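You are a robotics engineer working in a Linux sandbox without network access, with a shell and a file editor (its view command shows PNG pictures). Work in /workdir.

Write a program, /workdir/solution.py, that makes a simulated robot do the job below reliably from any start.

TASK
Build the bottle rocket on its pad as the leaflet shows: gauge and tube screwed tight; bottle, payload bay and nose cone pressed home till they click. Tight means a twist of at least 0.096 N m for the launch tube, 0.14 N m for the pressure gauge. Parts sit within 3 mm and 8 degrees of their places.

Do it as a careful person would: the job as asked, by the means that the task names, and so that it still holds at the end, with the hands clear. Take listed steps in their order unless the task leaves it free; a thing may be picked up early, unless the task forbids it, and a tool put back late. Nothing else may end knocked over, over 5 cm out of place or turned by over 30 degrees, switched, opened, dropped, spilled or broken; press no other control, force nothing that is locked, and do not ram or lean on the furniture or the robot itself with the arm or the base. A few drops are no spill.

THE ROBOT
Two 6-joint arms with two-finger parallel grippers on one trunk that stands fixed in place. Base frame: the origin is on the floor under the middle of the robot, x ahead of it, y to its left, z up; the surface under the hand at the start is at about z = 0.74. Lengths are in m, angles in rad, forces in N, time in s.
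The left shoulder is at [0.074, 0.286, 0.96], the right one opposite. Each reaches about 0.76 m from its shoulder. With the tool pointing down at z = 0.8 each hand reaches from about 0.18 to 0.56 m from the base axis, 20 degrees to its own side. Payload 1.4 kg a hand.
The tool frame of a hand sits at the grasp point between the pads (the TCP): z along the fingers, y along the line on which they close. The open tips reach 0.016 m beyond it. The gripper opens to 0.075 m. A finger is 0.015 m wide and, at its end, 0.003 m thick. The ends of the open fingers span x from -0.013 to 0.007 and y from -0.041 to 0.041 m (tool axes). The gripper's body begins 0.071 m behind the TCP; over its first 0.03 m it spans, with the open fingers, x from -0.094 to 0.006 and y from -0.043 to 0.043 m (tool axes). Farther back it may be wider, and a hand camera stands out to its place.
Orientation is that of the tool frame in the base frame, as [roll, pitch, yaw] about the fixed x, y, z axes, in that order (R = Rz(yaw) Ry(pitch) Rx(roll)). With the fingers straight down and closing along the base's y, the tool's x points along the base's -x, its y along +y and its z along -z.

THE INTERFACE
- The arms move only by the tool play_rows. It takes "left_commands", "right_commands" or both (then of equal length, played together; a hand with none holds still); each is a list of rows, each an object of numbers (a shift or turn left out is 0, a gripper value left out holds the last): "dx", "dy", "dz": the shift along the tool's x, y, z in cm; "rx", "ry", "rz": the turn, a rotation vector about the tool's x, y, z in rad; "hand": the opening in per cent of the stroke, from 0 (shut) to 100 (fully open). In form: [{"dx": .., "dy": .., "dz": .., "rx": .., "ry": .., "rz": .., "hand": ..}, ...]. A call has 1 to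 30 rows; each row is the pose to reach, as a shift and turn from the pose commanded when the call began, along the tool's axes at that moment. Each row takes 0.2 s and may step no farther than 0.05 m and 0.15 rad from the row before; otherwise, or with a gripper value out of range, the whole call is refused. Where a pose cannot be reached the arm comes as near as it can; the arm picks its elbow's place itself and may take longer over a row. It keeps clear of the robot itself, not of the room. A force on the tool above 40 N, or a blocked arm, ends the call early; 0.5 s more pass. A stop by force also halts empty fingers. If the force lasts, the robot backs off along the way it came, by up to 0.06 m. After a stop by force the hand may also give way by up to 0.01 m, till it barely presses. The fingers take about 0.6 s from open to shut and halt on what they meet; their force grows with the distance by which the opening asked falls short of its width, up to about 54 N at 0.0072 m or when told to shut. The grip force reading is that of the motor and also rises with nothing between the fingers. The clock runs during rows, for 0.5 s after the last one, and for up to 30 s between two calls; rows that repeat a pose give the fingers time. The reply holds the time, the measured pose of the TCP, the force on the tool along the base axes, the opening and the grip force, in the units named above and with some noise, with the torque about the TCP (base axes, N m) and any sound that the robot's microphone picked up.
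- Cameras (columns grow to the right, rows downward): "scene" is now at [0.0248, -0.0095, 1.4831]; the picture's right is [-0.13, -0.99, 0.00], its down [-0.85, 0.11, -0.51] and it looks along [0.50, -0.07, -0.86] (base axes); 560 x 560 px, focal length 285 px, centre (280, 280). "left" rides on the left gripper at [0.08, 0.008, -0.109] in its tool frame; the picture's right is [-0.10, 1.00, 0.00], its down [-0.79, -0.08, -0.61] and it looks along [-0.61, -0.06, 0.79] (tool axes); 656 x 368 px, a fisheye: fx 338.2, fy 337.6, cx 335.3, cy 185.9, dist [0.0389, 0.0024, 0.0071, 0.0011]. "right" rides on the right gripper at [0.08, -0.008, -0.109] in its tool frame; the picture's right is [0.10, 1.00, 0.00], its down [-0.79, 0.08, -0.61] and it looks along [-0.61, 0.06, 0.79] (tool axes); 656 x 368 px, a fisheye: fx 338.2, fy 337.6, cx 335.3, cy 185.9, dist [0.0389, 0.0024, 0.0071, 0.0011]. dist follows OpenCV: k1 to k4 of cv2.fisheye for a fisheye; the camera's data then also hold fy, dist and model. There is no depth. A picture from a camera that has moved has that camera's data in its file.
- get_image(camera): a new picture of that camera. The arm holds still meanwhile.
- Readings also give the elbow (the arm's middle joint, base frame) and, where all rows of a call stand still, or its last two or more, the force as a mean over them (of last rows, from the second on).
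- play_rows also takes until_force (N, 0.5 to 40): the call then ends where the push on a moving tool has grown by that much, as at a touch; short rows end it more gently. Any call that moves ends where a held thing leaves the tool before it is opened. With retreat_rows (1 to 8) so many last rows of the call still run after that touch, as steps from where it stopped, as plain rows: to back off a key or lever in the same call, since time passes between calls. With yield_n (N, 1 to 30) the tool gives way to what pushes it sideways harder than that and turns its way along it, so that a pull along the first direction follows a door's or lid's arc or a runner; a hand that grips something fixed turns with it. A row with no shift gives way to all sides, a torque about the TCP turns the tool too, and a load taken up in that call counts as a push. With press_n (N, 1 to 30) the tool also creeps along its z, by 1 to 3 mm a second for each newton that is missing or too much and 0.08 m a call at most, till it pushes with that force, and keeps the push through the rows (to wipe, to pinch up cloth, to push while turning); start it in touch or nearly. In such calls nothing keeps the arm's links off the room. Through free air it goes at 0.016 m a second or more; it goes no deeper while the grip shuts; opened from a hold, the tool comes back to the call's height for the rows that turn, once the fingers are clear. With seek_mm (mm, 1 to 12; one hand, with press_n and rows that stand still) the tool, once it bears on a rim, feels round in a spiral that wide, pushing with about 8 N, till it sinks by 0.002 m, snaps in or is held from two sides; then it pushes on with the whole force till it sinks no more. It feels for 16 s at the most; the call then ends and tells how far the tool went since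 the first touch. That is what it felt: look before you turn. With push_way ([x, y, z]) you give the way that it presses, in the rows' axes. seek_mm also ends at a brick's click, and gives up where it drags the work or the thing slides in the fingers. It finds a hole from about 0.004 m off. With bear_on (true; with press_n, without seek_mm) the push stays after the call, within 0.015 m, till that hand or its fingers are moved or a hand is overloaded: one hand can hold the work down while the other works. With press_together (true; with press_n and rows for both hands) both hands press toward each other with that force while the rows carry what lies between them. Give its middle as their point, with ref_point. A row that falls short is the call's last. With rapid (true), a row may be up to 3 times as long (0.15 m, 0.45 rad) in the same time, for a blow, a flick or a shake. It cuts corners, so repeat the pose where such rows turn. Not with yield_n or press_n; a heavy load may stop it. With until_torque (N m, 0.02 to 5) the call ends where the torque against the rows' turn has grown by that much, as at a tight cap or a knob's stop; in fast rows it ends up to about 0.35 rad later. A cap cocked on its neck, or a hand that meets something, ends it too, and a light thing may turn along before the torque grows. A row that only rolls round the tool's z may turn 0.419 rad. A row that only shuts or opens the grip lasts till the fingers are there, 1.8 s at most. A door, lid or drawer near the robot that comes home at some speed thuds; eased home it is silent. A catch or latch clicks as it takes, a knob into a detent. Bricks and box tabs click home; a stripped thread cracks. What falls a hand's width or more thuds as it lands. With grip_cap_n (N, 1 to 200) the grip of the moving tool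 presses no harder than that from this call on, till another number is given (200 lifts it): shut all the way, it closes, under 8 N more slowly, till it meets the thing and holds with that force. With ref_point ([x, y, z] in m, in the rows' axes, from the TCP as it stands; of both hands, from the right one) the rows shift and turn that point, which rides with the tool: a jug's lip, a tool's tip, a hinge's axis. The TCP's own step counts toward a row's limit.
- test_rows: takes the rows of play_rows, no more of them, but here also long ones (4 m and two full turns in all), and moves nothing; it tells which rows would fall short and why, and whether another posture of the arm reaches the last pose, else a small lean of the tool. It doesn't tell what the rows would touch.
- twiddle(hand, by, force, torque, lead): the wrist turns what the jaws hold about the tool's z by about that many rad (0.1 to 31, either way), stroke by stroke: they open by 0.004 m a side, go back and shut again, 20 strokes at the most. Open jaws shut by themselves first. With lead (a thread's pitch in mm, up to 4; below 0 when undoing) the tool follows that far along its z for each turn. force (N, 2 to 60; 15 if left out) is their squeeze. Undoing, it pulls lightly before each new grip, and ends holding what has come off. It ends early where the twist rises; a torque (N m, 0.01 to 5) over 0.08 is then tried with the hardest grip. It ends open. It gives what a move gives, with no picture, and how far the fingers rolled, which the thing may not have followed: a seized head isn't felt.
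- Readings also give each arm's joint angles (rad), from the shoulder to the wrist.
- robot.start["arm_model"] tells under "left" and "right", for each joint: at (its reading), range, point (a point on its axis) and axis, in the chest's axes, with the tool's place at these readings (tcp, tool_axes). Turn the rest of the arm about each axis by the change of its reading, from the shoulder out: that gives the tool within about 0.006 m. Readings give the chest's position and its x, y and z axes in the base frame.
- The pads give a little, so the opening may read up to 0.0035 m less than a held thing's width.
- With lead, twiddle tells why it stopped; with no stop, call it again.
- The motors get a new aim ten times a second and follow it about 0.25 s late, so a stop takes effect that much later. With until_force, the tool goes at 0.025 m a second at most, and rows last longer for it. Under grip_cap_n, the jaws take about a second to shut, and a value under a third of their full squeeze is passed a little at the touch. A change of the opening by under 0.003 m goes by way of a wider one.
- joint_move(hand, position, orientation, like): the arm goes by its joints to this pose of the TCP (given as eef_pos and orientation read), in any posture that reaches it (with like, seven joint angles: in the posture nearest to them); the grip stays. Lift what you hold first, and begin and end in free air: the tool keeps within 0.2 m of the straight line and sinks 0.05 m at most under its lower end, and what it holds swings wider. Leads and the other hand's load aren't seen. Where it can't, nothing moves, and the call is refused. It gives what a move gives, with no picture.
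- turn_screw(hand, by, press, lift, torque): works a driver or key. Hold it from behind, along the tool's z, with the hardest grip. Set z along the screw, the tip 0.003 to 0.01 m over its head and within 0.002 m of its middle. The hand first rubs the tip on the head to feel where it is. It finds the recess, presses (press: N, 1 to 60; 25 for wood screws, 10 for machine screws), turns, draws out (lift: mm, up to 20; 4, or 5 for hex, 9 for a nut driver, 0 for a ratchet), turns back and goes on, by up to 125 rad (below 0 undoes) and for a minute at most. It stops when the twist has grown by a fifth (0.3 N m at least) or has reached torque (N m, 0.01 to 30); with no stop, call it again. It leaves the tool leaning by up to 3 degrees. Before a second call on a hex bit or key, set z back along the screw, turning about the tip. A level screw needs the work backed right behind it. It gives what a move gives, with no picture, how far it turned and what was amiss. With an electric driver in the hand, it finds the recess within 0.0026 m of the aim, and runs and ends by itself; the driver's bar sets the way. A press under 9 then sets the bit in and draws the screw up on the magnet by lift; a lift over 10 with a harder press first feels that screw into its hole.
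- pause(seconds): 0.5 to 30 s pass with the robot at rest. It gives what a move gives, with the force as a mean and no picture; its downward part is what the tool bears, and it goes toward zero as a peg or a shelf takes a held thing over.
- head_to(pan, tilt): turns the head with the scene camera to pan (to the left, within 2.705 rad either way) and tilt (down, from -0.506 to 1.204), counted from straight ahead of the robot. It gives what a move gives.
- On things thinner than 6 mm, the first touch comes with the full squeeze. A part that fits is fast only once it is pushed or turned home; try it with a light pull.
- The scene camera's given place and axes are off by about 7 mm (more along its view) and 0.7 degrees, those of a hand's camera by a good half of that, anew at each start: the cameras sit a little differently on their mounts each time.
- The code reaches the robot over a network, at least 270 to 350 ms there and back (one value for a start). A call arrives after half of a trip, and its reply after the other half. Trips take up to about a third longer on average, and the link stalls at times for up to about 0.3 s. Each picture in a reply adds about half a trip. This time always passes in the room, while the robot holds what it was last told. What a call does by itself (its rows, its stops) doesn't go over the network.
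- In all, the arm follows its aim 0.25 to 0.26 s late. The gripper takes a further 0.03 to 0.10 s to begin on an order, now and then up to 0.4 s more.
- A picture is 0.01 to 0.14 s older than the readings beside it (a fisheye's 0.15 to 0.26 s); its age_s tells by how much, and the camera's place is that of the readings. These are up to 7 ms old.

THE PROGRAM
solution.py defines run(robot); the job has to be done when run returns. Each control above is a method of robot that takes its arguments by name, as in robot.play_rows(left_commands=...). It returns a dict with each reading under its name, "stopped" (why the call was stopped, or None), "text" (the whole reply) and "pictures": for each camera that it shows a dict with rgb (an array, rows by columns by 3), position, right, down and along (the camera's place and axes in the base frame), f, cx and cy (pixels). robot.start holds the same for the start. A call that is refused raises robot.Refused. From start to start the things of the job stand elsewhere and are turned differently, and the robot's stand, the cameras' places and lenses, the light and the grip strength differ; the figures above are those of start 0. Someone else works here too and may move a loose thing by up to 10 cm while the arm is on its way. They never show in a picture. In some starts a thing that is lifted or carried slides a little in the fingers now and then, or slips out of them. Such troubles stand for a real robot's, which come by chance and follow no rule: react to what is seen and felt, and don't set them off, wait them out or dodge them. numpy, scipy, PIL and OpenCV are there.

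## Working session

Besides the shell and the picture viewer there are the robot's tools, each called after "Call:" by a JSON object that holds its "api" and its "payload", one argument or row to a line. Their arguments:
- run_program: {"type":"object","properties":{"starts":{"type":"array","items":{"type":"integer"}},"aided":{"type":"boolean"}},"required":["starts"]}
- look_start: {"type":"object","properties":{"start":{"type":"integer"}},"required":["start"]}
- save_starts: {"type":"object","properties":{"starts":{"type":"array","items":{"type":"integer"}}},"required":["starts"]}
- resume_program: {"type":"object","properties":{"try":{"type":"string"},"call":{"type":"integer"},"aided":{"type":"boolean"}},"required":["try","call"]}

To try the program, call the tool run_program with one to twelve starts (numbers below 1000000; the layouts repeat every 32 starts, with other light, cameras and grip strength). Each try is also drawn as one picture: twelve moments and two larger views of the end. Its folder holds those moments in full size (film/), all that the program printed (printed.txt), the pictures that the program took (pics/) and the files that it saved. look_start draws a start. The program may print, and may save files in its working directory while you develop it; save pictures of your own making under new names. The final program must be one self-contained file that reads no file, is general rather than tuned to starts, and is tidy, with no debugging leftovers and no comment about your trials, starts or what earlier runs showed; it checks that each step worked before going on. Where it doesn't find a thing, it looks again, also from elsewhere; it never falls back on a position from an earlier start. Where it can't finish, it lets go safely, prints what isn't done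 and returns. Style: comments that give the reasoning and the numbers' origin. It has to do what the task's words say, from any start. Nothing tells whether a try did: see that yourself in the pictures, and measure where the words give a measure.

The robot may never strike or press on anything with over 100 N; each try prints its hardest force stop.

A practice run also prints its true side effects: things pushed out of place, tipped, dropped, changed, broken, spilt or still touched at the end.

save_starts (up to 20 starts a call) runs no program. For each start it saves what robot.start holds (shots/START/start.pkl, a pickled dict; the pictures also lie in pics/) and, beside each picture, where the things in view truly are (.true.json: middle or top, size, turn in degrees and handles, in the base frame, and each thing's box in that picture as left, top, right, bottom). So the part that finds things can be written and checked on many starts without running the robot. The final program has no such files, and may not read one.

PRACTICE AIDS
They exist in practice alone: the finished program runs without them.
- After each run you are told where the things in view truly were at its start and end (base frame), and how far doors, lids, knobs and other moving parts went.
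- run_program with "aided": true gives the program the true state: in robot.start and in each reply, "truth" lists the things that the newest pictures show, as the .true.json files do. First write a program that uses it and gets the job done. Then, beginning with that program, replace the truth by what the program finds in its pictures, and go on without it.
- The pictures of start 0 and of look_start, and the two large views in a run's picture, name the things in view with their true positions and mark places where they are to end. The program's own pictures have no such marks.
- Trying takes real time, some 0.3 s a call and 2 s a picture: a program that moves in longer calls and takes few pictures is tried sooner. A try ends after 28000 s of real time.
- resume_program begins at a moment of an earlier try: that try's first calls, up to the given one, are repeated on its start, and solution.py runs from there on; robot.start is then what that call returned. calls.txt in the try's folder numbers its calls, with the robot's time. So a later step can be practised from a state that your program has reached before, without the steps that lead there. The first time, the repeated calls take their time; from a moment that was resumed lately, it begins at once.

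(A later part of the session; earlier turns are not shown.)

```bash
cd /workdir; cat src/c_parts.py src/i_arm.py src/k_scout.py dev.py
```

```text
# ---------------------------------------------------------------------------
# The things on the table and the robot's own body, as measured from pictures
# ---------------------------------------------------------------------------

# Each part's frame has its origin in the middle of its foot (a fin's: under the back of its
# T-shaped root, x toward the tip). The colour 'any' stands for what is clear or has no one colour.
# 'lit' is white that faces the sky, and so is brighter than the table.
COLOURS = ['table', 'green', 'red', 'yellow', 'blue', 'orange', 'wood', 'white', 'lit', 'grey', 'lead',
           'black', 'brass', 'paper', 'hand', 'any']
WHITE, LIT, ANY = map(COLOURS.index, ('white', 'lit', 'any'))
PAD_TOP = 22 * MM
SOCKET_PLACE, STUD_PLACE = (-0.028, -0.001, PAD_TOP), (0.0835, -0.0365, PAD_TOP)
RACK_SLOTS = [frame([-0.0255, y, 0.006]) for y in (-0.063, -0.021, 0.021, 0.063)]
STAND_HOLE = frame([-0.05, 0, 0.006])
CAN_PIVOT = 0.024 * UP      # over the collar's foot; the can rocks about it as on a ball
RAILS = [frame(0.03075 * level(k * TURN / 4) + 0.0115 * UP, rot_z(k * TURN / 4)) for k in range(4)]


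def ring(colour, inner, outer, height):
    profile = [(inner, 0), (outer, 0), (outer, height), (inner, height), (inner, 0)]
    return Shape().turned(colour, profile, soft=[4]).post(outer, 0, height)


def can_shape():
    can = Shape().turned('blue', [(19.4, 0), (29.7, 0), (29.7, 63), (27.8, 63), (27.8, 12),
                                  (19.4, 2), (19.4, 0)], soft=[4, 5])
    for k, s in itertools.product(range(4), (-1, 1)):
        place = frame(R=rot_z(k * TURN / 4))
        can.box('blue', (28.5, 38), (s * 5.6, s * 8), (8, 55.8), place=place)
        can.box('blue', (35.1, 37.99), (s * 2.65, s * 6), (8.01, 55.79), place=place)
    return can.post(30, 0, 63).solid((-38, 38), (-8, 8), (8, 56)).solid((-8, 8), (-38, 38), (8, 56))


def fin_shape():
    blade = [(3, 0), (55.1, 0), (55.1, 21.2), (11.9, 64), (3, 64)]
    # The root counts as 7 mm longer than it is, so that fingers on the blade keep well off it.
    fin = Shape().box('red', (0, 4.1), (-5, 5), (0, 64)).solid((0, 11.5), (-5, 5), (0, 64))
    for x, z in (55, 26), (45, 37), (34, 48), (23, 58), (13, 64):
        fin.solid((0, x), (-2, 2), (0, z))
    return fin.block('red', [(x, y, z) for x, z in blade for y in (-2, 2)])


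def rack_shape():
    rack = Shape().box('wood', (-42, 42), (-80.5, 80.5), (0, 5.5))
    for slot, s in itertools.product(RACK_SLOTS, (-1, 1)):
        rack.box('wood', (9, 51), (s * 2.5, s * 7), (-1, 9), place=slot, edges=False)
    return rack.solid((-42, 42), (-81, 81), (0, 6)).solid((-17, 26), (-70, 70), (0, 15))


def leaflet_shape():
    """A card that leans back on a folded foot; x runs along it, y away from its reader."""
    slope = frame(R=rot_x(-0.5))
    # Only its lowest part is told by its colour: the rest is full of print, and has the wall behind it.
    sheet = (Shape().box('paper', (-210, 210), (0, 2), (0, 90), place=slope)
             .box('any', (-210, 210), (0, 2), (90, 302), place=slope)
             .box('green', (94, 191), (-0.2, 1), (18, 75), place=slope))
    for z in range(0, 260, 20):
        sheet.solid((-215, 215), (0.54 * z - 3, 190), (z, z + 20))
    return sheet


SHAPES = {name: shape.done() for name, shape in dict(
    pad=Shape().box('green', (-113, 113), (-70, 70), (0, 20.5))
    .solid((-113, 113), (-70, 70), (0, 22)).solid((113, 133), (-30, 30), (0, 16)),
    socket=Shape().turned('grey', [(16.1, -1), (16.1, 20), (11.7, 20), (10.2, 18), (10.2, 2),
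                                   (0, 2)], soft=[4]).post(16, 0, 20),
    stud=Shape().turned('brass', [(5, -1), (5, 9), (4, 10), (0, 10)], soft=[1]).post(6, 0, 12),
    rack=rack_shape(),
    stand=Shape().box('wood', (-85.5, 85.5), (-32, 32), (0, 22))
    .solid((-86, 86), (-32, 32), (0, 22)),
    leaflet=leaflet_shape(),
    rocket=Shape().turned('any', [(0, 0), (30, 0), (30, 180), (0, 180)]).post(30, 0, 180).post(80, 50, 100),
    gauge=Shape().turned('brass', [(0, 0), (11.5, 0), (11.5, 13.2, 'black'), (19.7, 13.2),
                                   (19.7, 28), (18, 28, 'lit'), (0, 28)])
    .post(12, 0, 13).post(20, 13, 28),
    tube=ring('white', 6.5, 10, 95),
    seal=ring('black', 10.5, 16.5, 7.4),
    collar=Shape().turned('yellow', [(17.3, 0), (29.1, 0), (29.1, 4.4), (23.9, 4.4), (23.9, 46),
                                     (17.3, 46), (17.3, 0)], soft=[6]).post(29, 0, 5).post(24, 0, 46),
    can=can_shape(),
    fin=fin_shape(),
    bottle=Shape().turned('any', [(13, 0), (13, 9.6, 'red'), (13, 15.3, 'any'), (15, 18), (13, 22),
                                  (25, 60), (26, 78.3, 'red'), (26, 87.3, 'any'), (26, 94.8, 'red'),
                                  (26, 103.8, 'any'), (25.5, 132), (18, 139), (0, 139)])
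    .post(16, 0, 40).post(26, 40, 139),
    bay=Shape().turned('white', [(0, 22), (26.9, 22), (26.9, 0), (30.2, 0), (30.2, 24), (26.2, 24),
                                 (26.2, 32.6), (23.3, 32.6), (23.3, 24, 'lit'), (0, 24)], soft=[1])
    .post(30, 0, 24).post(26, 0, 33),
    ballast=Shape().turned('lead', [(0, 0), (21.25, 0), (21.25, 18), (14.5, 18, 'black'),
                                    (14.5, 12.9, 'lead'), (0, 12.9)]).post(21.3, 0, 18),
    chute=Shape().turned('orange', [(0, 0), (10.7, 0), (13.6, 2.9), (13.6, 14.9, 'white'),
                                    (13.6, 19.5, 'orange'), (13.6, 31.1), (10.7, 34), (0, 34)])
    .post(14, 0, 34),
    nose=Shape().turned('red', [(0, 50), (26.7, 30), (26.7, 0), (29.1, 0), (29.2, 20), (29.6, 35),
                                (28.3, 50), (24.5, 62), (17.7, 75), (11, 84), (5.7, 90.5), (0, 93)],
                        soft=[1])
    .post(29.6, 0, 56).post(24, 0, 72).post(15, 0, 87).post(6, 0, 93),
).items()}

# A finger's cross-sections from the tip back: z, x of its front and back, y of its inner and
# outer face at the front, y of its outer face at the back; y counts from where the pads meet.
FINGER = np.array([(15.0, 6.6, -5.7, 0.0, 2.65, 2.65),
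                   (-12.1, 6.5, -28.4, 0.65, 7.6, 5.0),
                   (-50.5, 6.7, -64.7, 3.7, 23.3, 9.0),
                   (-60.0, 4.5, -80.0, 4.5, 25.2, 12.0)])


def finger_shape(side):
    finger = Shape()
    rings = [[(front, side * inner, z), (front, side * outer, z), (back, side * inner, z),
              (back, side * thin, z)] for z, front, back, inner, outer, thin in FINGER]
    for a, b in zip(rings, rings[1:]):
        finger.block('hand', a + b)
    return finger.done()


FINGERS = {side: finger_shape(side) for side in (-1, 1)}
# The gripper's body with its slides, its motor, and the camera on its stalk, in the tool's frame.
PALM = (Shape().box('any', (-94, 8), (-58, 58), (-101, -61))
        .box('any', (-80, -8), (-36, 36), (-200, -101))
        .box('any', (-10, 66), (-12, 12), (-135, -112)).done())
CAMERA_CASE = Shape().box('any', (62, 100), (-24, 24), (-132, -92)).done()
TRUNK = (Shape().box('any', (-80, 160), (-435, 435), (795, 857))
         .solid((-80, 165), (-440, 440), (790, 862)).post(60, 857, 1500).done())
LINK = Shape().turned('any', [(0, -50), (56, -50), (56, 310), (0, 310)]).done()


# ---------------------------------------------------------------------------
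# Moving an arm
# ---------------------------------------------------------------------------

class Arm(ArmModel):
    """The poses given to these methods are where the tool is to be in truth."""

    def __init__(self, robot, state, name, start):
        super().__init__(state, name, start)
        self.robot = robot
        self.command = self.reading
        self.lead = np.zeros(6)     # what is added to a command, against sag and friction
        self.opening = STROKE
        self.parked = False
        self.stopped, self.heard = None, ''
        self.adrift, self.joint_angles = False, None

    def play(self, commands, **options):
        """Play poses as the motors count them. Returns False if that was stopped on the way."""
        self.parked = False
        for first in range(0, len(commands), 30):
            batch = commands[first:first + 30]
            steps = inv(self.command) @ np.array(batch)
            rows = [dict(zip(('dx', 'dy', 'dz', 'rx', 'ry', 'rz', 'hand'),
                             map(float, (*100 * D[:3, 3], *rotvec(D), 100 * self.opening / STROKE))))
                    for D in steps]
            try:
                reply = self.robot.play_rows(**{f'{self.name}_commands': rows}, **options)
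            except self.robot.Refused as refusal:
                raise Trouble(f'a move of the {self.name} arm was refused: {refusal}') from None
            self.read(reply)
            self.command, self.joint_angles = batch[-1], reply[f'{self.name}_joint angles']
            self.heard += str(reply.get('heard') or '')
            self.stopped = reply['stopped'] or ('out of reach' in reply['text'] and 'out of reach')
            if self.stopped:
                self.command, self.adrift = self.reading, True
                return False
        return True

    def take_bearings(self):
        """After a stop, rows count from where the tool was at that moment, which is not told. Half a
        degree of doubt is 5 mm at arm's length. A move by the joints is given outright, and ends that."""
        here = self.reading
        with contextlib.suppress(self.robot.Refused):
            self.read(self.robot.joint_move(
                hand=self.name, position=here[:3, 3].tolist(), like=list(self.joint_angles),
                orientation=Rotation.from_matrix(here[:3, :3]).as_euler('xyz').tolist()))
            self.command, self.adrift = here, False

    def follow(self, q, pace=0.045, hold=0, **options):
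        """Go along joint readings, at most pace (one figure, or one for each) in a row's time."""
        poses = np.concatenate([[self.command], nudged(forward(self.side, q)[2], self.lead)])
        steps = inv(poses[:-1]) @ poses[1:]
        pace = np.broadcast_to(pace, len(q))
        # A row may step 0.05 m and 0.15 rad; slow rows turn more slowly too.
        time = np.r_[0, np.cumsum(np.maximum(
            norm(steps[:, :3, 3]) / pace, norm(rotvec(steps)) / np.minimum(0.13, 8 * pace)) + 1e-9)]
        commands = []
        for t in np.linspace(0, time[-1], math.ceil(time[-1]) + 1)[1:]:
            i = min(np.searchsorted(time, t), len(q)) - 1
            share = (t - time[i]) / (time[i + 1] - time[i])
            commands.append(nudged(poses[i], share * offset(poses[i], poses[i + 1])))
        return self.play(commands + commands[-1:] * hold, **options)

    def reach(self, poses):
        q = self.solve(np.array(poses))
        if slack(q).min() < 0:
            raise Trouble(f'out of the {self.name} arm\'s reach')
        return q

    def line(self, T, pace=0.015):
        """Go straight to T."""
        if not self.follow(self.reach([T]), pace):
            raise Trouble(f'the {self.name} arm was stopped: {self.stopped}')

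    def settle(self, T, across=0.001, along=0.002, tries=4, pace=0.015):
        """Go straight to T, and correct until the readings agree: across and along the upright.
        The height is corrected only once, as the fingers may be standing on something."""
        self.line(T, pace)
        for again in range(tries):
            miss = offset(self.tool, T)
            if norm(miss[:2]) < across and (abs(miss[2]) < along or again) and norm(miss[3:]) < 0.012:
                return
            self.trim(T, [0.7, 0.7, 0, 0.7, 0.7, 0.7] if again else [0.9, 0.9, 0.9, 0.7, 0.7, 0.7])
            self.line(T, pace)

    def trim(self, T, share=0.9, point=None):
        """From now on, make up for a share of the tool's miss of T, as it shows at some point."""
        miss = offset(self.tool, T)
        lever = np.zeros(3) if point is None else point - self.tool[:3, 3]
        miss[:3] += np.cross(miss[3:], lever)
        miss *= share
        miss[:3] -= np.cross(miss[3:], lever)
        self.lead = np.clip(self.lead + miss, -LEAD_LIMIT, LEAD_LIMIT)

    def press(self, T, point, force):
        """With the tool at T, bear down on a point with so many N.

        Each joint is sent as far beyond as its share of the load calls for. A command that merely
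        lay lower would also push outward, and cock the part."""
        torques = np.cross(self.axes, point - self.points) @ (-force * UP)
        if not self.follow(self.reach([T]) + torques / STIFFNESS, 0.008, hold=1):
            raise Trouble(f'the {self.name} arm was stopped: {self.stopped}')

    def grip(self, opening, squeeze=None):
        """Bring the fingers to an opening, pressing with no more than a squeeze in N on the way."""
        self.opening = min(opening, STROKE)
        self.play([self.command] * (6 if squeeze else 2), **({'grip_cap_n': squeeze} if squeeze else {}))

    def roll_lag(self):
        """By how much the last joint trails its command, clockwise."""
        return (inverse(self.side, self.command) - self.q)[5]

    def ease(self):
        """Stop pushing against whatever the hand has met."""
        self.follow(self.q[None], 0.015)


LEAD_LIMIT = six(10, 10, 14, 2, 2, 2)       # more than sag and friction call for
STIFFNESS = np.array([120, 120, 120, 45, 11, 11])   # of the joints, in N m for each rad of lag


# ---------------------------------------------------------------------------
# Looking and moving about
# ---------------------------------------------------------------------------

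class Scout:
    def __init__(self, robot):
        self.robot = robot
        self.world = World(robot.start, functools.partial(Arm, robot))
        self.arms, self.parts = self.world.arms, self.world.parts

    def look(self, arm, *focus, widely=False):
        picture = self.robot.get_image(camera=arm.name)['pictures'][arm.name]
        return self.world.study(picture, arm.camera, focus, widely)

    def look_closely(self, *focus):
        """Look with each hand that is out over the table. The view from the side has the last word."""
        scores, views = {}, []
        for arm in sorted(self.arms, key=lambda arm: arm is not focus[0].parent):
            if not arm.parked:
                views.append(self.look(arm, *focus))
                scores.update({t: max(s, scores.get(t, -1)) for t, s in self.world.scores.items()})
        self.world.scores = scores
        return views

    def other(self, arm):
        return self.arms[self.arms[0] is arm]

    def look_from_above(self):
        for arm in self.arms:
            self.park(arm)
        picture = self.robot.get_image(camera='scene')['pictures']['scene']
        self.world.head.local = camera_pose(picture)
        return self.world.study(picture, self.world.head_camera)

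    def travel(self, arm, T):
        """Go to T by a clear way, the other arm having made room."""
        self.park(self.other(arm))
        self.move(arm, T)

    def move(self, arm, T):
        if arm.adrift:
            arm.take_bearings()
        space = Space(self.world, arm, loaded=True)
        gap = max(arm.gap, arm.opening)
        q = space.path(arm.reach([T])[0], gap)
        arm.lead = np.array([0, 0, SAG, 0, 0, 0])
        if not arm.follow(q, np.clip(0.005 + 1.2 * space.clearance(q, gap), 0.008, 0.045)):
            raise Trouble(f'the {arm.name} arm was stopped: {arm.stopped}')

    def park(self, arm):
        if not arm.parked and not any(thing.parent is arm for thing in self.world.things):
            self.move(arm, self.post(arm, 65, 0.27, 1.0, 10, 65))
            arm.parked = True

    @staticmethod
    def post(arm, bearing, out, z, tilt, facing):
        """A pose by bearing and distance from the shoulder; degrees count to the arm's own side."""
        place = shoulder(arm.side) + out * level(arm.side * bearing * DEG)
        return frame([*place[:2], z], pointing(arm.side * facing * DEG, tilt * DEG))

    def lend_an_eye(self, arm, thing, moves):
        """Bring the other hand's camera to where it sees a held thing's foot across the view of
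        the holding hand, which tells depth poorly. It leaves room for some moves of that hand."""
        helper, foot = self.other(arm), thing.place()
        way, far, dip, aside, tilt = np.array(list(itertools.product(
            np.arange(0, 360, 15) * DEG, (0.2, 0.25, 0.3, 0.36), np.array([15, 25, 35, 45]) * DEG,
            np.array([-35, 0, 35]) * DEG, np.array([10, 22, 34, 46]) * DEG))).T
        rays = np.cos(dip)[:, None] * level(way) - np.sin(dip)[:, None] * UP
        tools = frame(foot - far[:, None] * rays, pointing(way + aside, tilt)) @ frame(-helper.camera.local[:3, 3])
        x, y, z = np.einsum('nij,ni->jn', (tools @ helper.camera.local)[:, :3, :3], rays)
        across, down = abs(np.arctan2(x, z)) / DEG, np.arctan2(y, z) / DEG
        # The fingers fill the middle of the picture's lower half.
        shown = (across < 38) & (down > -20) & (down < np.where(across > 26, 8, -9))
        q = helper.solve(tools)
        able = shown & (slack(q) > 0.15)
        rays, far, tools, q = rays[able], far[able], tools[able], q[able]
        if not len(q):
            return
        space = Space(self.world, helper)
        space.other = np.vstack([space.other + [*move, 0] for move in (np.zeros(3), *moves)])
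        worth = norm(np.cross(rays, unit(foot - arm.camera.place()))) / (far + 0.1)
        bodies = arm.bodies(helper.camera) + [(t.shape, t.pose(), t) for t in self.world.things
                                              if t.known() and t is not thing]
        points, best = carry(thing.pose(), thing.shape.skin), []
        for i in np.argsort(-worth):
            if len(best) < 25 and space.clearance(q[i:i + 1], helper.gap)[0] > 0.025:
                eye = (tools[i] @ helper.camera.local)[:3, 3]
                hidden = cast(bodies, eye, unit(points - eye))[0] < norm(points - eye) - 0.003
                best.append((worth[i] * (1 - hidden.mean()), i))
        for worth, i in sorted(best)[:-4:-1]:
            with contextlib.suppress(Trouble):
                note(f'helper worth {worth:.1f} far {far[i]}') #DEV
                return self.move(helper, tools[i])

    def survey(self):
        """Find everything. Seeing the same things from many postures also tells the arms' errors."""
        world = self.world
        self.polls = {} #DEV
        self.robot.head_to(pan=0, tilt=0.95)
        views = [self.look_from_above()]
        for arm, post in itertools.product(self.arms, SURVEY):
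            for kind in LANDMARKS:
                if not self.parts[kind].found:
                    world.find(self.parts[kind], views[-1:], SURE, fallen=False)
            self.travel(arm, self.post(arm, *post))
            views.append(self.look(arm, widely=True))
        # What shows surely is placed first, so that no doubtful thing can take its place.
        things = [self.parts[kind] for kind in TELLTALES if kind not in ('tube', 'fin')]
        for needed, fallen in (SURE, False), (SEEN, True), (SEEN / 2, False):
            for thing in things:
                if needed == SURE or not thing.found:
                    world.find(thing, views, needed, fallen)
                    self.polls[thing.kind] = world.polls #DEV

    def seek(self, thing):
        """Find a thing, if it has been lost sight of: from above, then from ever more sides.
        Whatever else is missing is sought along with it."""
        if thing.known():
            return
        note(f'=== seek {thing.kind}') #DEV
        views = [self.look_from_above()]
        last = thing.last_place if thing.last_place is not None else self.parts['pad'].place()
        posts = sorted(((arm, self.post(arm, *post)) for arm in self.arms for post in SURVEY),
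                       key=lambda p: norm(carry(p[1], [-0.08, 0, 0.2]) - last))
        for arm, T in posts:
            try:
                self.travel(arm, shifted(T, 0.02 * UP))
            except Trouble:
                continue
            views.append(self.look(arm))
            # After setbacks it may be a look-alike that is found first, so more views are waited for.
            if len(views) % 2 == 0 or len(views) < 2 * min(self.world.setbacks, 5):
                continue
            for lost in self.world.things:
                if not lost.found and lost.kind != 'rocket':
                    self.world.find(lost, views, np.interp(len(views), (3, 9, 13), (SURE, SEEN, 0.7 * SEEN)))
                    note('  find', lost.kind, self.world.polls, lost.parent and lost.parent.kind) #DEV
            if thing.known():
                return
        raise Trouble(f'the {thing.kind} is not to be seen')


SAG = 0.003
LANDMARKS = ('pad', 'rack', 'stand', 'can', 'collar', 'nose')
SURVEY = [(45, 0.2, 0.97, 0, 20), (15, 0.38, 0.97, 4, -60), (-30, 0.43, 0.97, 12, -55),
          (0, 0.36, 1.0, 28, -5), (-15, 0.32, 0.97, 0, 10), (-45, 0.2, 0.97, 0, 5)]


# ------------------------------- development only -------------------------------
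import pickle, time, os, sys, traceback
np.set_printoptions(precision=1, suppress=True, linewidth=220)
NAMES={'launch pad':'pad','neck seal':'seal','release collar':'collar','fin can':'can','rocket fin':'fin','ballast weight':'ballast','rolled parachute':'chute','launch tube':'tube','rocket bottle':'bottle','payload bay':'bay','nose cone':'nose','pressure gauge':'gauge','fin holder':'rack','bottle holder':'stand'}
def snapshot(w):
    M=w.state.members; d=[]
    for m in M:
        e={k:v for k,v in m.__dict__.items() if k not in('state','parent','shape','robot','fingers','camera','at','seat')}
        if hasattr(m,'parent'): e['parent']=M.index(m.parent) if m.parent else None
        d.append(e)
    return dict(members=d,P=np.float32(w.state.P),colours={M.index(k):v for k,v in w.table_colours.items()},footprint=w.footprint)
def restore(w,s):
    M=w.state.members; w.state.P=np.float64(s['P']); w.table_colours={M[k]:v for k,v in s['colours'].items()}; w.footprint=s['footprint']
    if len(s['members'])<len(M): w.state.P=np.pad(w.state.P,(0,6))
    for m,e in zip(M,s['members']):
        m.__dict__.update(e)
        if isinstance(m,Thing) and 'touched' not in e: m.touched=False
        if isinstance(m,Thing) and 'screwed' not in e: m.screwed=False
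        if isinstance(m,Thing) and 'missed_at' not in e: m.missed_at=[]
        if 'parent' in e: m.parent=None if e['parent'] is None else M[e['parent']]
class Tap:
    def __init__(s,robot,n=0): s.robot=robot; s.start=robot.start; s.Refused=robot.Refused; s.n=n; s.truth=None; s.moves=open('moves.pkl','wb'); s.clock=0
    def __getattr__(s,k):
        def call(**kw):
            if s.n>LIMIT or time.time()-T0>60*MINUTES: raise Enough
            r=getattr(s.robot,k)(**kw); s.n+=1; s.clock=r.get('clock',s.clock)
            if k=='get_image': s.truth=r.get('truth')
            if r.get('stopped') or r.get('heard') or 'out of reach' in r['text']:
                extra=[l for l in r['text'].split('\n') if not l.startswith(('clock','left_','right_','chest','head','truth','left joints','right joints','stops so far'))]
                note('  >>',' '.join(extra)[:230])
            return r
        return call
TAP=None; RESUME=None; STOP=None
BRIEF=[]; LOG=None; LIMIT=1300; T0=time.time(); MINUTES=45
class Enough(BaseException): pass
def note(*a):
    if LOG is None: return
    s=' '.join(map(str,a)); print(f'[{TAP.n}]',s,file=LOG,flush=True)
    if s.startswith('aligned') and BRIEF: BRIEF[-1]+='+'
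    if s.startswith(('===','turn can','askew')): BRIEF.append(f"{TAP.n} {s.replace('=== ','').split(' [')[0]}")
    if s.startswith('TROUBLE'): BRIEF.append(f'{TAP.n} !{s[8:75]}')
_study=World.study
def study(w,picture,camera,focus=(),widely=False):
    if TAP is None: return _study(w,picture,camera,focus,widely)
    pickle.dump(dict(n=TAP.n,world=snapshot(w),pic={k:v for k,v in picture.items() if k!='rgb'},camera=w.state.members.index(camera),focus=[w.state.members.index(t) for t in focus],search=widely,truth=TAP.truth,grip=JOB.grip and JOB.grip.__dict__),LOOKS); LOOKS.flush()
    t=time.process_time(); had=[x for x in w.things if x.found]; v=_study(w,picture,camera,focus,widely); CPU[0]+=time.process_time()-t
    s=f"look {'scene' if camera is w.head_camera else camera.parent.name[0]}"
    for x in w.things:
        if x in focus or x.found!=(x in had):
            s+=f" | {x.kind}{'' if x.found else ' LOST'} {w.scores.get(x,np.nan):.2f}"
            c=[t for t in TAP.truth or [] if NAMES.get(t['name'])==x.kind]
            if c and x.known():
                p=x.middle()+(x.pose()[:3,0]*.01 if x.kind=='pad' else 0); t=min(c,key=lambda t:norm(p-t['centre'])); e=(p-t['centre'])*1e3
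                if x.kind in('pad','rack','stand'): e[2]=0
                s+=f" e{e} t{lean(x.pose())/DEG:.0f}/{t['tilt']}"
    if '|' in s: note(s)
    return v
World.study=study
_play=Arm.play
def play(a,commands,**o):
    r=_play(a,commands,**o)
    if TAP: pickle.dump(dict(n=TAP.n,arm=a.name,rows=len(commands),cmd=commands[-1],read=a.reading,tool=a.tool,q=a.q,lead=a.lead,force=a.force,moment=a.moment,gap=a.gap,opt=o,stopped=a.stopped),TAP.moves); TAP.moves.flush()
    return r
Arm.play=play
def mark(job):
    if TAP: pickle.dump(dict(n=TAP.n,world=snapshot(job.world),grip=job.grip and job.grip.__dict__),MARKS); MARKS.flush(); note('mark')
def done(job,number,kind): return number-5<4-len(job.free_rails()) if kind=='fin' else job.parts[kind].built
def loadall(fn):
    f=open(fn,'rb'); out=[]
    while True:
        try: out.append(pickle.load(f))
        except EOFError: return out
CPU=[0]
def run(robot):
    global TAP,LOOKS,MARKS,JOB,LOG
    LOG=open('log.txt','w')
    LOOKS=open('looks.pkl','wb'); MARKS=open('marks.pkl','wb'); TAP=Tap(robot,RESUME[1] if RESUME else 0); start=robot.start
    if RESUME:
        import glob
        TAP.start=dict(start,pictures=pickle.load(open('/workdir/shots/0/start.pkl','rb'))['pictures'])
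    JOB=job=Job(TAP)
    if RESUME:
        m=[m for f in('looks','marks') for m in loadall(f'/workdir/runs/{RESUME[0]}/{f}.pkl') if m['n']==RESUME[1]][-1]; restore(job.world,m['world']); job.survey=lambda:None; job.grip=m['grip'] and Grip(**m['grip'])
        for t in job.world.things:
            if t.built: t.seat=Seat(t,t.parent,t.local,SET_DOWN)
    try: (STOP or Job.work)(job); job.wind_up()
    except (Trouble,Enough) as e: BRIEF.append('END '+repr(e)); traceback.print_exc(file=LOG)
    except Exception: BRIEF.append(traceback.format_exc()[-500:])
    B=[b for i,b in enumerate(BRIEF) if b.split(' ',1)[-1] not in [x.split(' ',1)[-1] for x in BRIEF[max(0,i-2):i]] or 'fin' in b]
    LOG.flush(); print('; '.join(B)[-1300:],f'| cpu {time.process_time():.0f} real {(time.time()-T0)/60:.0f} min')
```

```bash
cd /workdir; cat src/g_sight.py
```

```text
# ---------------------------------------------------------------------------
# Finding things and keeping track of them
# ---------------------------------------------------------------------------

# The colours by which each kind is sought, and the height and half width of that patch in mm.
# The large and striking come first, so that they are not taken for something smaller.
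TELLTALES = dict(
    pad=(['green'], 22, 70), leaflet=(['green'], 41, 32), rack=(['wood', 'red'], 20, 55),
    stand=(['wood'], 20, 35), can=(['blue'], 35, 32), collar=(['yellow'], 28, 26),
    nose=(['red'], 45, 32), bay=(['white'], 22, 30), gauge=(['white', 'black'], 25, 20),
    chute=(['orange'], 22, 15), seal=(['black'], 5, 16), ballast=(['lead'], 12, 21),
    bottle=(['red'], 91, 22), tube=(['white'], 20, 14), fin=(['red'], 10, 22))
LEAFLET_PATCH = (0.143, 0.022, 0.041)       # its dark green picture of the rocket from above
FURNITURE = ('pad', 'leaflet', 'rack', 'stand')
PALE = ('tube', 'bay')      # on their shaded side these have the table's colour
FAINT = ('seal', 'bottle')  # their edges tell little: the one is mostly hidden, the other clear
# Scores of View.match(): enough from one picture, enough from several, and proof of absence.
SURE, SEEN, UNSEEN = 0.5, 0.33, -0.15
AREA = (0.505, 0), (0.335, 0.63)      # the middle and the half sizes of where things are sought
first = operator.itemgetter(0)


def resting_poses(kind, fallen):
    """The ways in which a thing may stand or lie on a flat surface, its middle over the origin."""
    yaws = dict(can=np.arange(0, 90, 15), leaflet=np.arange(-115, -64, 5)).get(
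        kind, np.arange(0, 360, 15) if kind in FURNITURE + ('fin',) else [0])
    turns = [rot_z(yaw * DEG) for yaw in yaws]
    if fallen and kind not in FURNITURE:
        if kind in ('gauge', 'collar', 'can', 'bottle', 'bay', 'ballast'):
            turns += [R @ rot_x(TURN / 2) for R in turns]
        rolls = dict(can=[45], fin=[0, 180]).get(kind, [0])
        leans = dict(gauge=[58, 90], collar=[97], nose=[90, 113]).get(kind, [90])
        turns += [rot_z(yaw * DEG) @ rot_x(tilt * DEG) @ rot_z(roll * DEG)
                  for yaw in range(0, 360, 20) for tilt in leans for roll in rolls]
    shape = SHAPES[kind]
    return [frame([*-(R @ shape.centre)[:2], -(shape.corners @ R[2]).min()], R) for R in turns]


class World:
    def __init__(self, start, make_arm):
        self.state = state = Filter()
        self.arms = [make_arm(state, name, start) for name in ('left', 'right')]
        self.head = Node(state, None, camera_pose(start['pictures']['scene']))
        self.head_camera = Node(state, self.head, np.eye(4), six(5, 5, 8, 0.5, 0.5, 0.5))
        self.table_colours = {}
        self.parts = parts = {kind: Thing(state, kind) for kind in TELLTALES
                              if kind not in ('tube', 'fin')}
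        parts['socket'] = Thing(state, 'socket', parts['pad'], frame(SOCKET_PLACE),
                                six(1, 1, 0.3, 0, 0, 0))
        parts['stud'] = Thing(state, 'stud', parts['pad'], frame(STUD_PLACE), six(2, 2, 0.5, 0, 0, 0))
        parts['tube'] = Thing(state, 'tube', parts['stand'], STAND_HOLE, six(2, 2, 0.5, 1, 1, 0))
        self.fins = [Thing(state, 'fin', parts['rack'], slot, six(2, 1, 0.3, 1, 0.3, 1))
                     for slot in RACK_SLOTS]
        parts['rocket'] = Thing(state, 'rocket', parts['socket'])     # the room that it will take up
        parts['rocket'].found = False
        self.things = [*parts.values(), *self.fins]
        self.scores = {}
        self.setbacks = 0       # how often the present step has gone wrong
        self.footprint = []     # places where things have stood, which therefore are table

    def bodies(self, camera, without=()):
        return ([body for arm in self.arms for body in arm.bodies(camera) if body[2] not in without]
                + [(thing.shape, thing.pose(), thing) for thing in self.things
                   if thing.known() and thing not in without] + [(TRUNK, np.eye(4), None)])

    def group(self, node):
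        """A node with all that rides on it."""
        return [node] + [t for t in self.things if t is not node and t.found and t.rides_on(node)]

    def ground(self, p):
        """The height of what a loose thing would lie on at p."""
        pad = self.parts['pad']
        on_pad = pad.found and (abs(carry(inv(pad.local), p)[:2]) < pad.shape.high[:2]).all()
        return TABLE + PAD_TOP * on_pad

    def posture(self):
        return [(arm.q, arm.gap) for arm in self.arms], self.head.local

    def revisit(self, views):
        """Each of some views in turn, with the robot as it stood for that picture."""
        now = self.posture()
        for view in [*views, None]:
            joints, self.head.local = view.posture if view else now
            for arm, (arm.q, arm.gap) in zip(self.arms, joints):
                arm.correct(0)
            if view:
                yield view

    def study(self, picture, camera, focus=(), widely=False):
        """Learn from a picture. The things in focus are checked more closely than the rest.
        A loose thing that is not where it was is sought all over the picture."""
        view = View(picture, camera, self.posture())
        self.table_colours[camera] = view.read_colours(self.bodies(camera),
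                                                       self.table_colours.get(camera))
        self.scores, hints, nodes = {}, {}, []
        fingers = camera.parent.fingers if widely and camera is not self.head_camera else []
        for node in fingers + self.things:
            if node in fingers or node.known() and self.worth_fitting(view, node, focus):
                if self.track(view, node, node in focus, hints):
                    nodes.append(node)
        self.fit(view, [n for n in nodes if n in fingers or n.known()], hints)
        for thing in self.things:
            if thing in focus and (thing in nodes or thing in self.scores):
                self.scrutinise(view, thing)
            score = self.scores.get(thing, 1) * thing.found
            if thing.parent is None and score < (SEEN if thing in focus else UNSEEN):
                self.find(thing, [view], SURE, thing.touched)
        return view

    @staticmethod
    def worth_fitting(view, thing, focus):
        middle = thing.middle()
        pixels = thing.shape.radius * view.scale(middle)
        near = any(t.rides_on(thing) for t in focus) or view.scale(middle) > 600 or not focus
        return thing.kind != 'leaflet' and near and pixels > 4 and view.shows(view.project(middle), -0.7 * pixels)

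    def pixel_spread(self, view, node, X, own=False):
        """The covariance of where X shows in the picture; with own, from the node's place alone."""
        J = view.slopes(np.array([X, X]), np.eye(2)) @ (node.jacobian() - view.camera.jacobian())
        at = node.at if own else slice(None)
        return J[:, at] @ self.state.P[at, at] @ J[:, at].T

    def track(self, view, node, closely, hints):
        """Check by its colours where a node shows. Returns whether its edges should be fitted."""
        X = carry(node.pose(), node.shape.centre)
        loose = isinstance(node, Thing) and not isinstance(node.parent, Thing)
        if isinstance(node, Thing) and not (loose or closely):
            if np.trace(self.pixel_spread(view, node, X, own=True)) < 3 ** 2:
                return True
        spread = self.pixel_spread(view, node, X)
        reach = 3 * math.sqrt(np.linalg.eigvalsh(spread)[1]) + 3 + loose * 0.012 * view.scale(X)
        group = self.group(node)
        score, share, shift, noise = view.match([(n.shape, n.pose(), n) for n in group],
                                                self.bodies(view.camera, group), min(reach, 70))
        if shift is None or share < 0.2:
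            return False
        if share > 0.4:
            self.scores[node] = score
        if score < 0.15:
            return score > -0.1 and (np.trace(spread) < 3 ** 2 or closely and node.kind not in FAINT)
        if loose and shift @ np.linalg.solve(spread + noise, shift) > 3.5 ** 2:
            if node.parent is None:
                node.blur(six(15, 15, 0, 0, 0, 5))
            elif node.parent is view.camera.parent:
                node.blur(six(8, 0.3, 8, 0.3, 8, 0.3))      # it has slid between the pads
            else:
                return True
        hints[node] = node.shape.centre, view.project(X) + shift, noise
        return True

    @staticmethod
    def lose(thing):
        thing.last_place = thing.place()
        thing.parent, thing.found, thing.built = None, False, False

    def trial(self, view, thing, T, reach, detail=26):
        """How well a thing shows within reach of the pose T: the score, its weight as evidence,
        the best pose, and a hint for fit()."""
        group, X = self.group(thing), carry(T, thing.shape.centre)
        pixels = view.scale(X) * thing.shape.radius
        if not view.shows(view.project(X), -0.5 * pixels):
            return 0, 0, T, None
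        score, share, shift, noise = view.match(
            [(n.shape, T @ inv(thing.pose()) @ n.pose(), None) for n in group],
            self.bodies(view.camera, group), reach * view.scale(X) + 2, detail)
        if shift is None or share < (0.3 if thing.kind in FURNITURE else 0.5):
            return 0, 0, T, None
        uv = view.project(X) + shift
        return (score, share * min(1, pixels / 16), shifted(T, view.on_plane(uv, X[2]) - X),
                (thing.shape.centre, uv, noise))

    def free(self, thing, T):
        """Whether a thing could be at T without reaching deep into another."""
        points = carry(T, np.vstack([thing.shape.skin, thing.shape.centre]))
        return all(t.shape.distance(carry(inv(t.pose()), points)).min() > -0.005
                   for t in self.things if t.known() and not t.rides_on(thing))

    def ways_to_rest(self, view, thing, uv, fallen):
        """Scores and poses in which a thing might show about a pixel: the best first, and each
        unlike those before it."""
        poses, reach = resting_poses(thing.kind, fallen), min(0.5 * thing.shape.radius + 0.01, 0.07)
        floor = TABLE if thing.kind in FURNITURE else self.ground(view.on_plane(uv, TABLE + 0.02))
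        tried, given = [], []
        for T in poses:
            patch = carry(T, LEAFLET_PATCH if thing.kind == 'leaflet' else thing.shape.centre)
            up = patch[2] if fallen else TELLTALES[thing.kind][1] * MM
            T = shifted(T, [*(view.on_plane(uv, floor + up) - patch)[:2], floor])
            tried.append(self.trial(view, thing, T, reach, 16))
        for _, _, T, _ in sorted(tried, key=first, reverse=True):
            alike = [norm(offset(T, P)[3:]) for P in given if abs(P[2, 2] - T[2, 2]) < 0.2]
            if len(alike) < 3 and min(alike, default=9) > 25 * DEG:
                given.append(T)
                score, weight, T, _ = max(
                    (self.trial(view, thing, swung(T, carry(T, thing.shape.centre), rot_z(yaw * DEG)), 0.3 * reach)
                     for yaw in ((0, -5, 5) if len(poses) > 1 else (0,))), key=first)
                yield score * weight ** 0.3, T

    def sightings(self, view, thing, fallen):
        """The poses, with their scores, in which a thing would best explain patches of its colour."""
        colours, height, half = TELLTALES[thing.kind]
        for uv in self.patches(view, self.bodies(view.camera, self.group(thing)), colours, height * MM, half * MM):
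            score, T = next(self.ways_to_rest(view, thing, uv, fallen))
            if score > 0.05 and (abs(T[:2, 3] - AREA[0]) < AREA[1]).all() and (
                    thing.kind in FURNITURE or self.free(thing, T)):
                yield score, T

    def poll(self, thing, T, views):
        """The mean score of a pose in some views, and each view's trial."""
        votes = [self.trial(view, thing, T, 0.008) for view in self.revisit(views)]
        scores, weights = np.array([vote[:2] for vote in votes]).T
        return scores @ weights / (weights.sum() + 0.1), votes

    def find(self, thing, views, needed=SEEN, fallen=True):
        """Put a thing where some views agree best that it is, if they do agree on a place."""
        haunts = thing.seat.haunts() if thing.seat and not thing.found else []
        poses = [thing.pose()] * thing.found + [thing.seat.base.pose() @ local for local in haunts]
        polls = [self.poll(thing, T, views) for T in poses]
        if max(map(first, polls), default=0) < SURE + 0.1:
            for _, T in sorted((sighting for view in self.revisit(views)
                                for sighting in self.sightings(view, thing, fallen)), key=first)[::-1]:
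                apart = [norm(offset(T, P) / six(15, 15, 15, 30, 30, 30)) for P in poses]
                if len(poses) < 5 + len(haunts) and min(apart, default=9) > 1:
                    score, votes = self.poll(thing, T, views)
                    letdowns = sum(norm(carry(T, thing.shape.centre) - p) < 0.025 for p in thing.missed_at)
                    poses.append(T)
                    polls.append((score * 0.8 ** letdowns, votes))
        self.polls = [(round(float(s), 2), T[:2, 3].round(2).tolist()) for (s, _), T in zip(polls, poses)] #DEV
        top = max(map(first, polls), default=-1)
        if top < needed or thing.found and top < polls[0][0] + 0.1:
            return
        # Between places whose colours do about equally well, the edges decide.
        rivals = [i for i, (score, _) in enumerate(polls) if score >= max(needed, top - 0.2)]
        best = rivals[0] if len(rivals) == 1 else max(rivals, key=lambda i: self.merit(
            self.anchor, thing, None, poses[i], six(10, 10, 2, 3, 3, 6), views))
        score, votes = polls[best]
        if best < len(haunts):
            self.anchor(thing, thing.seat.base, haunts[best], six(3, 3, 4, 8, 8, 4), views)
        else:
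            ranked = sorted(zip(views, votes), key=lambda p: p[1][0] * p[1][1], reverse=True)
            T = ranked[0][1][2]
            if fallen:
                T = self.which_way_up(thing, T, [view for view, _ in ranked[:4]], None if score > SURE else 0)
                if T is None:
                    return
            self.set_down(thing, T, views)
            self.footprint.append(thing.place()[:2])
        self.scores[thing] = score

    def merit(self, place, *arguments):
        """What anchor() or set_down() would return; nothing is changed."""
        with self.state.supposing():
            return place(*arguments)

    def anchor(self, thing, base, local, sigma, views):
        """Place a thing afresh and fit it to some views. Returns how much of its edges shows in them."""
        thing.put(base, local, sigma, carry(local, thing.shape.centre))
        thing.found, support = True, 0
        for view, (score, _, _, hint) in zip(self.revisit(views), self.poll(thing, thing.pose(), views)[1]):
            if score > SEEN / 2 or hint and thing.kind in PALE:
                self.fit(view, self.group(thing), {thing: hint} if score > SEEN / 2 else {})
                support += view.support(thing, self.bodies(view.camera)).sum()
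        return support

    def set_down(self, thing, T, views):
        """As anchor(), for a loose thing that rests about as T has it."""
        upright = abs(T[2, 2]) > 0.999
        if not upright or len(resting_poses(thing.kind, False)) > 1:
            T = max((swung(T, carry(T, thing.shape.centre), rot_z(yaw * DEG)) for yaw in (0, -3, 3, -7, 7)),
                    key=lambda T: self.poll(thing, T, views)[0])
        return self.anchor(thing, None, T, six(30, 30, 0.1, 0, 0, 8) if upright else six(30, 30, 2, 4, 4, 12), views)

    def which_way_up(self, thing, T, views, support=None):
        """Colours tell well where a thing is, but edges tell better how it lies. Returns the way of
        resting about T whose edges show best; or None, if T's support is not clearly outdone."""

        def lead(P):
            return 1 if P[2, 2] < 0.9 else 1.1 if thing.touched else 2

        options = [T]
        for view in self.revisit(views[:1]):
            uv = view.project(carry(T, thing.shape.centre))
            options += [P for _, P in self.ways_to_rest(view, thing, uv, True)]
        merits = [lead(P) * self.merit(self.set_down, thing, P, views) for P in options]
        self.merits = [(round(lean(P) / DEG), round(heading(P[:3, 2]) / DEG), round(float(self.poll(thing, P, views)[0]), 2), round(float(m))) for P, m in zip(options, merits)] #DEV
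        if support is None or max(merits) > 1.2 * lead(T) * max(support, 5):
            return options[np.argmax(merits)]
        return None

    def scrutinise(self, view, thing):
        """Settle by its edges what the colours leave in doubt about a thing that is seen from close by."""
        support = view.support(thing, self.bodies(view.camera))
        if thing.parent is None and (thing.touched or support.mean() < 0.2):
            T = self.which_way_up(thing, thing.pose(), [view], support.sum())
            if T is not None:
                self.set_down(thing, T, [view])
                self.scores[thing] = self.poll(thing, thing.pose(), [view])[0]
        elif thing.parent in self.arms and len(support) > 30:
            # It may have slid or tipped between the pads by more than the fit can follow.
            slides = (0, -7, 7) * bool(thing.kind != 'seal' or support.mean() < 0.12)
            tips = (-12, 12, -24, 24, -38, 38) * bool(support.mean() < 0.12)
            self.reconsider(view, thing, support, six(4, 0.4, 4, 0.7, 5, 0.7),
                            [shifted(thing.local, mm * MM * thing.parent.tool[2, :3]) for mm in slides]
                            + [swung(thing.local, np.zeros(3), rot_y(a * DEG)) for a in tips])
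        elif thing.kind == 'can' and thing.built and len(support) > 30:
            # A fin that bears on its rim can cock it on the collar.
            cocked = [swung(shifted(thing.local, 0.003 * UP), CAN_PIVOT, rot(12 * DEG * level(a * DEG)))
                      for a in range(0, 360, 45)]
            self.reconsider(view, thing, support, six(3, 3, 2, 4, 4, 5), cocked * bool(support.mean() < 0.17))
            self.mind_the_grooves(view, thing)
        if thing.kind not in FAINT:     # in deep shade or glare, its edges still show that it is there
            support = view.support(thing, self.bodies(view.camera))
            if len(support) > 20:
                self.scores[thing] = max(self.scores.get(thing, -1), 2.5 * (support.mean() - 0.03))

    def reconsider(self, view, thing, support, sigma, options):
        """Move a thing to one of some other places on its parent, if its edges show clearly better there."""
        merits = [self.merit(self.anchor, thing, thing.parent, local, sigma, [view]) for local in options]
        if max(merits, default=0) > max(0.18 * len(support), 1.6 * support.sum() + 8):
            note('  reconsider', thing.kind, len(support), round(support.sum()), np.round(merits)) #DEV
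            self.anchor(thing, thing.parent, options[np.argmax(merits)], sigma, [view])
            self.scores[thing] = self.poll(thing, thing.pose(), [view])[0]

    def mind_the_grooves(self, view, can):
        """The rails' edges lie so close together that the fit can settle on the wrong ones. The groove
        down each rail is unmistakable: it is darker than the lips on both sides of it."""
        turns = np.arange(-30, 31) * 0.5 * DEG
        bodies, T = self.bodies(view.camera), can.pose()
        facing = unit(carry(inv(T), view.camera.place()) * [1, 1, 0])
        spots = np.array([(x, y, z) for z in range(16, 51, 3) for x, y in ((36.5, 0), (38, -5.3), (38, 5.3))]) * MM
        darker, count = np.zeros((2, len(turns)))
        for rail in (rail for rail in RAILS if rail[:3, 0] @ facing > 0.6):
            uv = view.project(carry(spun(T, turns + heading(rail[:3, 0])), spots))
            bare = (view.shows(uv, 2) & (view.like(COLOURS.index('red'), uv) < 0.5)
                    & (view.cast(bodies, uv)[1] == [owner for _, _, owner in bodies].index(can)))
            light = np.log(cv2.remap(view.rgb, np.float32(uv), None, cv2.INTER_LINEAR).sum(-1) + 24)
            light, bare = light.reshape(len(turns), -1, 3), bare.reshape(len(turns), -1, 3).all(-1)
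            darker += ((light[..., 1:].min(-1) - light[..., 0]) * bare).sum(1)
            count += bare.sum(1)
        darker /= np.maximum(count, 8)
        turn = turns[darker.argmax()]
        if darker.max() > max(0.55, 2 * darker[len(turns) // 2]) and abs(turn) > 2.2 * DEG and lean(can.local) < COCKED:
            note('  grooves %.1f %.2f' % (turn / DEG, darker.max())) #DEV
            self.anchor(can, can.parent, spun(can.local, turn), six(0.5, 0.5, 0.6, 0.5, 0.5, 1), [view])

    @staticmethod
    def patches(view, bodies, colours, height, half):
        """The pixels of up to three patches of these colours that no known body accounts for."""
        cell = max(0.004, half / 4)
        xy = grid(np.subtract(*AREA) - 0.03, (np.add(AREA[1], 0.03) * 2 / cell).astype(int), cell)
        uv = view.project(np.dstack([xy, np.full(xy.shape[:2], TABLE + height)]))
        like = np.max([view.like(COLOURS.index(c), uv) for c in colours], 0) * view.shows(uv)
        likely = like > 0.3
        like[likely] -= view.like(view.cast(bodies, uv[likely])[3], uv[likely])
        like = np.float32(np.maximum(like, 0) * likely)
        inner, outer = (cv2.GaussianBlur(like, (0, 0), k * half / cell) for k in (0.55, 1.5))
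        contrast = inner - outer
        peaks = (contrast >= cv2.dilate(contrast, np.ones((7, 7)))) & (contrast > 0.08)
        return uv[peaks][np.argsort(-contrast[peaks])[:3]]

    def fit(self, view, nodes, hints):
        """Update the filter with the nodes' edges, seeking them ever nearer to where they should be."""
        if not nodes:
            return
        state, total, samples = self.state, np.zeros(len(self.state.P)), {}
        for i, reach in enumerate((0, 8, 5, 3, 2, 2)):
            if i in (1, 3):
                samples = view.outlines(nodes, self.bodies(view.camera))
            H, b, camera = np.zeros_like(state.P), np.zeros_like(total), view.camera.jacobian()
            for node in nodes:
                A, g = self.evidence(view, node, samples.get(node), hints.get(node), reach)
                J = node.jacobian() - camera
                H += J.T @ A @ J
                b += J.T @ g
            P = np.linalg.solve(np.eye(len(H)) + state.P @ H, state.P)
            step = P @ (b + H @ total) - total
            state.correct(step)
            total += step
        state.P = (P + P.T) / 2

    @staticmethod
    def evidence(view, node, samples, hint, reach):
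        """What the picture says of a node's twist against the camera: information matrix and vector."""
        T = node.pose()
        A, g = np.zeros((6, 6)), np.zeros(6)
        if samples and len(samples[0]) > 5:
            edges, colours, side = samples
            X, uv, normal, _ = view.edge_places(T, edges)
            miss, quality = view.find_edges(uv, normal, colours, reach)
            noise = 0.3 * reach
            weight = quality / (1 + (miss / noise) ** 2) ** 1.5 / noise ** 2
            # Blur makes an outline seem up to 0.4 pixels too wide or narrow all round.
            rows = np.c_[view.slopes(X, normal), side]
            A, g = rows.T * weight @ rows, rows.T @ (weight * miss)
            share = A[:6, 6] / (A[6, 6] + 0.4 ** -2)
            A, g = A[:6, :6] - np.outer(share, A[6, :6]), g[:6] - share * g[6]
        if hint:
            X = carry(T, hint[0])
            rows = view.slopes(np.array([X, X]), np.eye(2))
            miss = hint[1] - view.project(X)
            doubt = 1 + (reach > 0) * miss @ np.linalg.solve(hint[2], miss) / 2
            weighted = np.linalg.solve(hint[2] * doubt, rows)
            A, g = A + rows.T @ weighted, g + weighted.T @ miss
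        # However many edges agree, the model's own errors set a floor to what they can tell.
        X = carry(T, node.shape.centre)
        ray = X - view.camera.place()
        across, turn = 0.15 * MM + 0.3 / view.scale(X), 0.1 * DEG + 0.2 * MM / node.shape.radius
        along = across + norm(ray) * (0.002 + 0.25 * MM / node.shape.radius)
        floor = pose_twists(X, onto(UP, ray)) * [across, across, along, *[turn] * 3]
        damp = np.linalg.inv(np.eye(6) + A @ floor @ floor.T)
        return damp @ A, damp @ g
```

```bash
cd /workdir; for s in 109 110 111 112 113 114 119 120 121 122 126 127; do echo "== $s"; grep -E "=== |TROUBLE" runs/038_start$s/log.txt | cut -c1-90 | tr '\n' ';' | sed 's/=== //g; s/TROUBLE/!/g' | cut -c1-1500; echo; done
```

```text
== 109
[29] gauge;[58] screw gauge;[141] tube;[197] screw tube;[254] seal;[257] ! the seal has moved;[257] seal;[259] ! the seal has moved;[259] seal;[259] aside bottle;[324] collar;[373] can;[409] fin;[458] fin;[528] fin;[574] fin;[658] bottle;[711] bay;[754] ballast;[801] chute;[840] nose;

== 110
[29] gauge;[63] screw gauge;[150] tube;[154] ! the tube is not where it was;[154] tube;[154] seek tube;[163] ! the tube is not where it was;[163] tube;[163] seek tube;[178] ! the tube is not where it was;[178] tube;[178] seek tube;[197] ! the tube is not where it was;[197] tube;[197] seek tube;[222] ! the tube is not where it was;[222] tube;[222] seek tube;[248] ! the tube is not to be seen;[248] tube;[248] seek tube;[274] ! the tube is not to be seen;[274] tube;[274] seek tube;[300] ! the tube is not to be seen;[300] tube;[300] seek tube;[326] ! the tube is not to be seen;[326] tube;[326] seek tube;[352] ! the tube is not to be seen;

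== 111
[29] gauge;[73] screw gauge;[157] tube;[192] screw tube;[279] seal;[329] ! the seal does not sit in its place;[329] seal;[329] tap;[345] ! the seal does not sit in its place;[345] seal;[345] tap;[361] ! the seal does not sit in its place;[361] seal;[375] ! the left arm was stopped: stopped in row 1 (left hand): the held thing left ;[380] seal;[425] collar;[469] can;[481] ! the left arm was stopped: stopped in row 1 (left hand): the held thing left ;[485] can;[485] seek can;[534] fin;[581] fin;[824] ! the fin does not go in;[828] fin;[864] fin;[934] fin;[1003] bottle;[1149] bay;[1195] ballast;

== 112
[29] gauge;[58] screw gauge;[130] tube;[161] screw tube;[214] seal;[263] ! the seal does not sit in its place;[263] seal;[263] tap;[278] ! the seal does not sit in its place;[278] seal;[278] tap;[290] collar;[336] can;[339] ! the can has moved;[339] can;[341] ! the can has moved;[341] can;[378] fin;[423] fin;[489] fin;[557] fin;[636] bottle;[830] bay;[870] ballast;[904] chute;[939] nose;

== 113
[29] gauge;[66] screw gauge;[138] tube;[225] screw tube;[327] seal;[327] rake seal;[344] seek seal;[351] ! no way to bring the seal to its place;[351] seal;[351] seek seal;[358] ! no way to bring the seal to its place;[358] seal;[358] seek seal;[376] ! no way to bring the seal to its place;[376] seal;[376] seek seal;[421] ! the seal is no longer between the fingers;[421] seal;[421] seek seal;[485] collar;[488] ! the collar has moved;[488] collar;[535] can;[538] ! the can has moved;[538] can;[544] ! the can has moved;[544] can;[581] fin;[649] fin;[693] fin;[799] fin;[890] bottle;[941] bay;[957] ! the bay does not sit in the hand as it did;[960] bay;[989] ballast;[1027] chute;[1064] nose;

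== 114
[29] gauge;[60] screw gauge;[154] tube;[185] screw tube;[243] seal;[259] ! the seal is no longer between the fingers;[259] seal;[259] seek seal;[300] ! the left arm was stopped: stopped in row 1 (left hand): the held thing left ;[306] seal;[310] collar;[352] can;[391] fin;[438] fin;[540] fin;[588] fin;[658] bottle;[784] bay;[787] ! the bay has moved;[787] bay;[835] ballast;[874] chute;[910] nose;

== 119
[29] gauge;[29] aside bottle;[101] screw gauge;[184] tube;[214] screw tube;[289] seal;[307] ! the seal is no longer between the fingers;[307] seal;[307] seek seal;[364] ! the seal does not sit in its place;[364] seal;[364] tap;[379] ! the seal does not sit in its place;[379] seal;[393] ! the left arm was stopped: stopped in row 4 (left hand): the held thing left ;[398] seal;[401] collar;[455] can;[492] fin;[570] fin;[641] fin;[757] fin;[884] bottle;[991] bay;[1039] ballast;[1075] chute;[1113] nose;

== 120
[29] gauge;[60] screw gauge;[150] tube;[181] screw tube;[240] seal;[289] ! the seal does not sit in its place;[289] seal;[289] tap;[305] ! the seal does not sit in its place;[305] seal;[305] tap;[320] ! the seal does not sit in its place;[320] seal;[335] ! the left arm was stopped: stopped in row 1 (left hand): the held thing left ;[340] seal;[346] collar;[500] ! the left arm was stopped: out of reach;[504] collar;[709] ! the collar does not go in;[713] aside collar;[727] collar;[929] ! the collar does not go in;[933] collar;[1142] ! the collar does not go in;[1146] collar;

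== 121
[29] gauge;[58] screw gauge;[138] tube;[169] screw tube;[233] seal;[271] collar;[310] can;[346] fin;[482] fin;[527] fin;[596] fin;[666] bottle;[730] bay;[767] ballast;[803] chute;[841] nose;

== 122
[29] gauge;[64] screw gauge;[146] tube;[176] screw tube;[233] seal;[270] collar;[324] can;[362] fin;[428] fin;[509] fin;[575] fin;[646] bottle;[699] bay;[710] ! the bay is not where it was;[710] bay;[710] seek bay;[759] ballast;[821] chute;[858] nose;

== 126
[29] gauge;[64] screw gauge;[143] tube;[191] screw tube;[257] seal;[279] ! the seal is no longer between the fingers;[279] seal;[279] seek seal;[327] collar;[373] can;[409] fin;[457] fin;[545] fin;[610] fin;[754] bottle;[803] bay;[842] ballast;[877] chute;[914] nose;

== 127
[29] gauge;[58] screw gauge;[169] tube;[203] screw tube;[280] seal;[328] ! the seal does not sit in its place;[328] seal;[328] tap;[343] ! the seal does not sit in its place;[343] seal;[343] tap;[358] ! the seal does not sit in its place;[358] seal;[407] ! the seal does not sit in its place;[407] seal;[407] tap;[423] ! the seal does not sit in its place;[423] seal;[423] tap;[439] ! the seal does not sit in its place;[439] seal;[454] ! the left arm was stopped: stopped in row 4 (left hand): the held thing left ;[457] seal;[493] ! the seal does not sit in its place;[493] seal;[493] tap;[509] ! the seal does not sit in its place;[509] seal;[546] collar;[587] can;[624] fin;[692] fin;[739] fin;[908] fin;[998] bottle;[1053] bay;[1099] ballast;
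```

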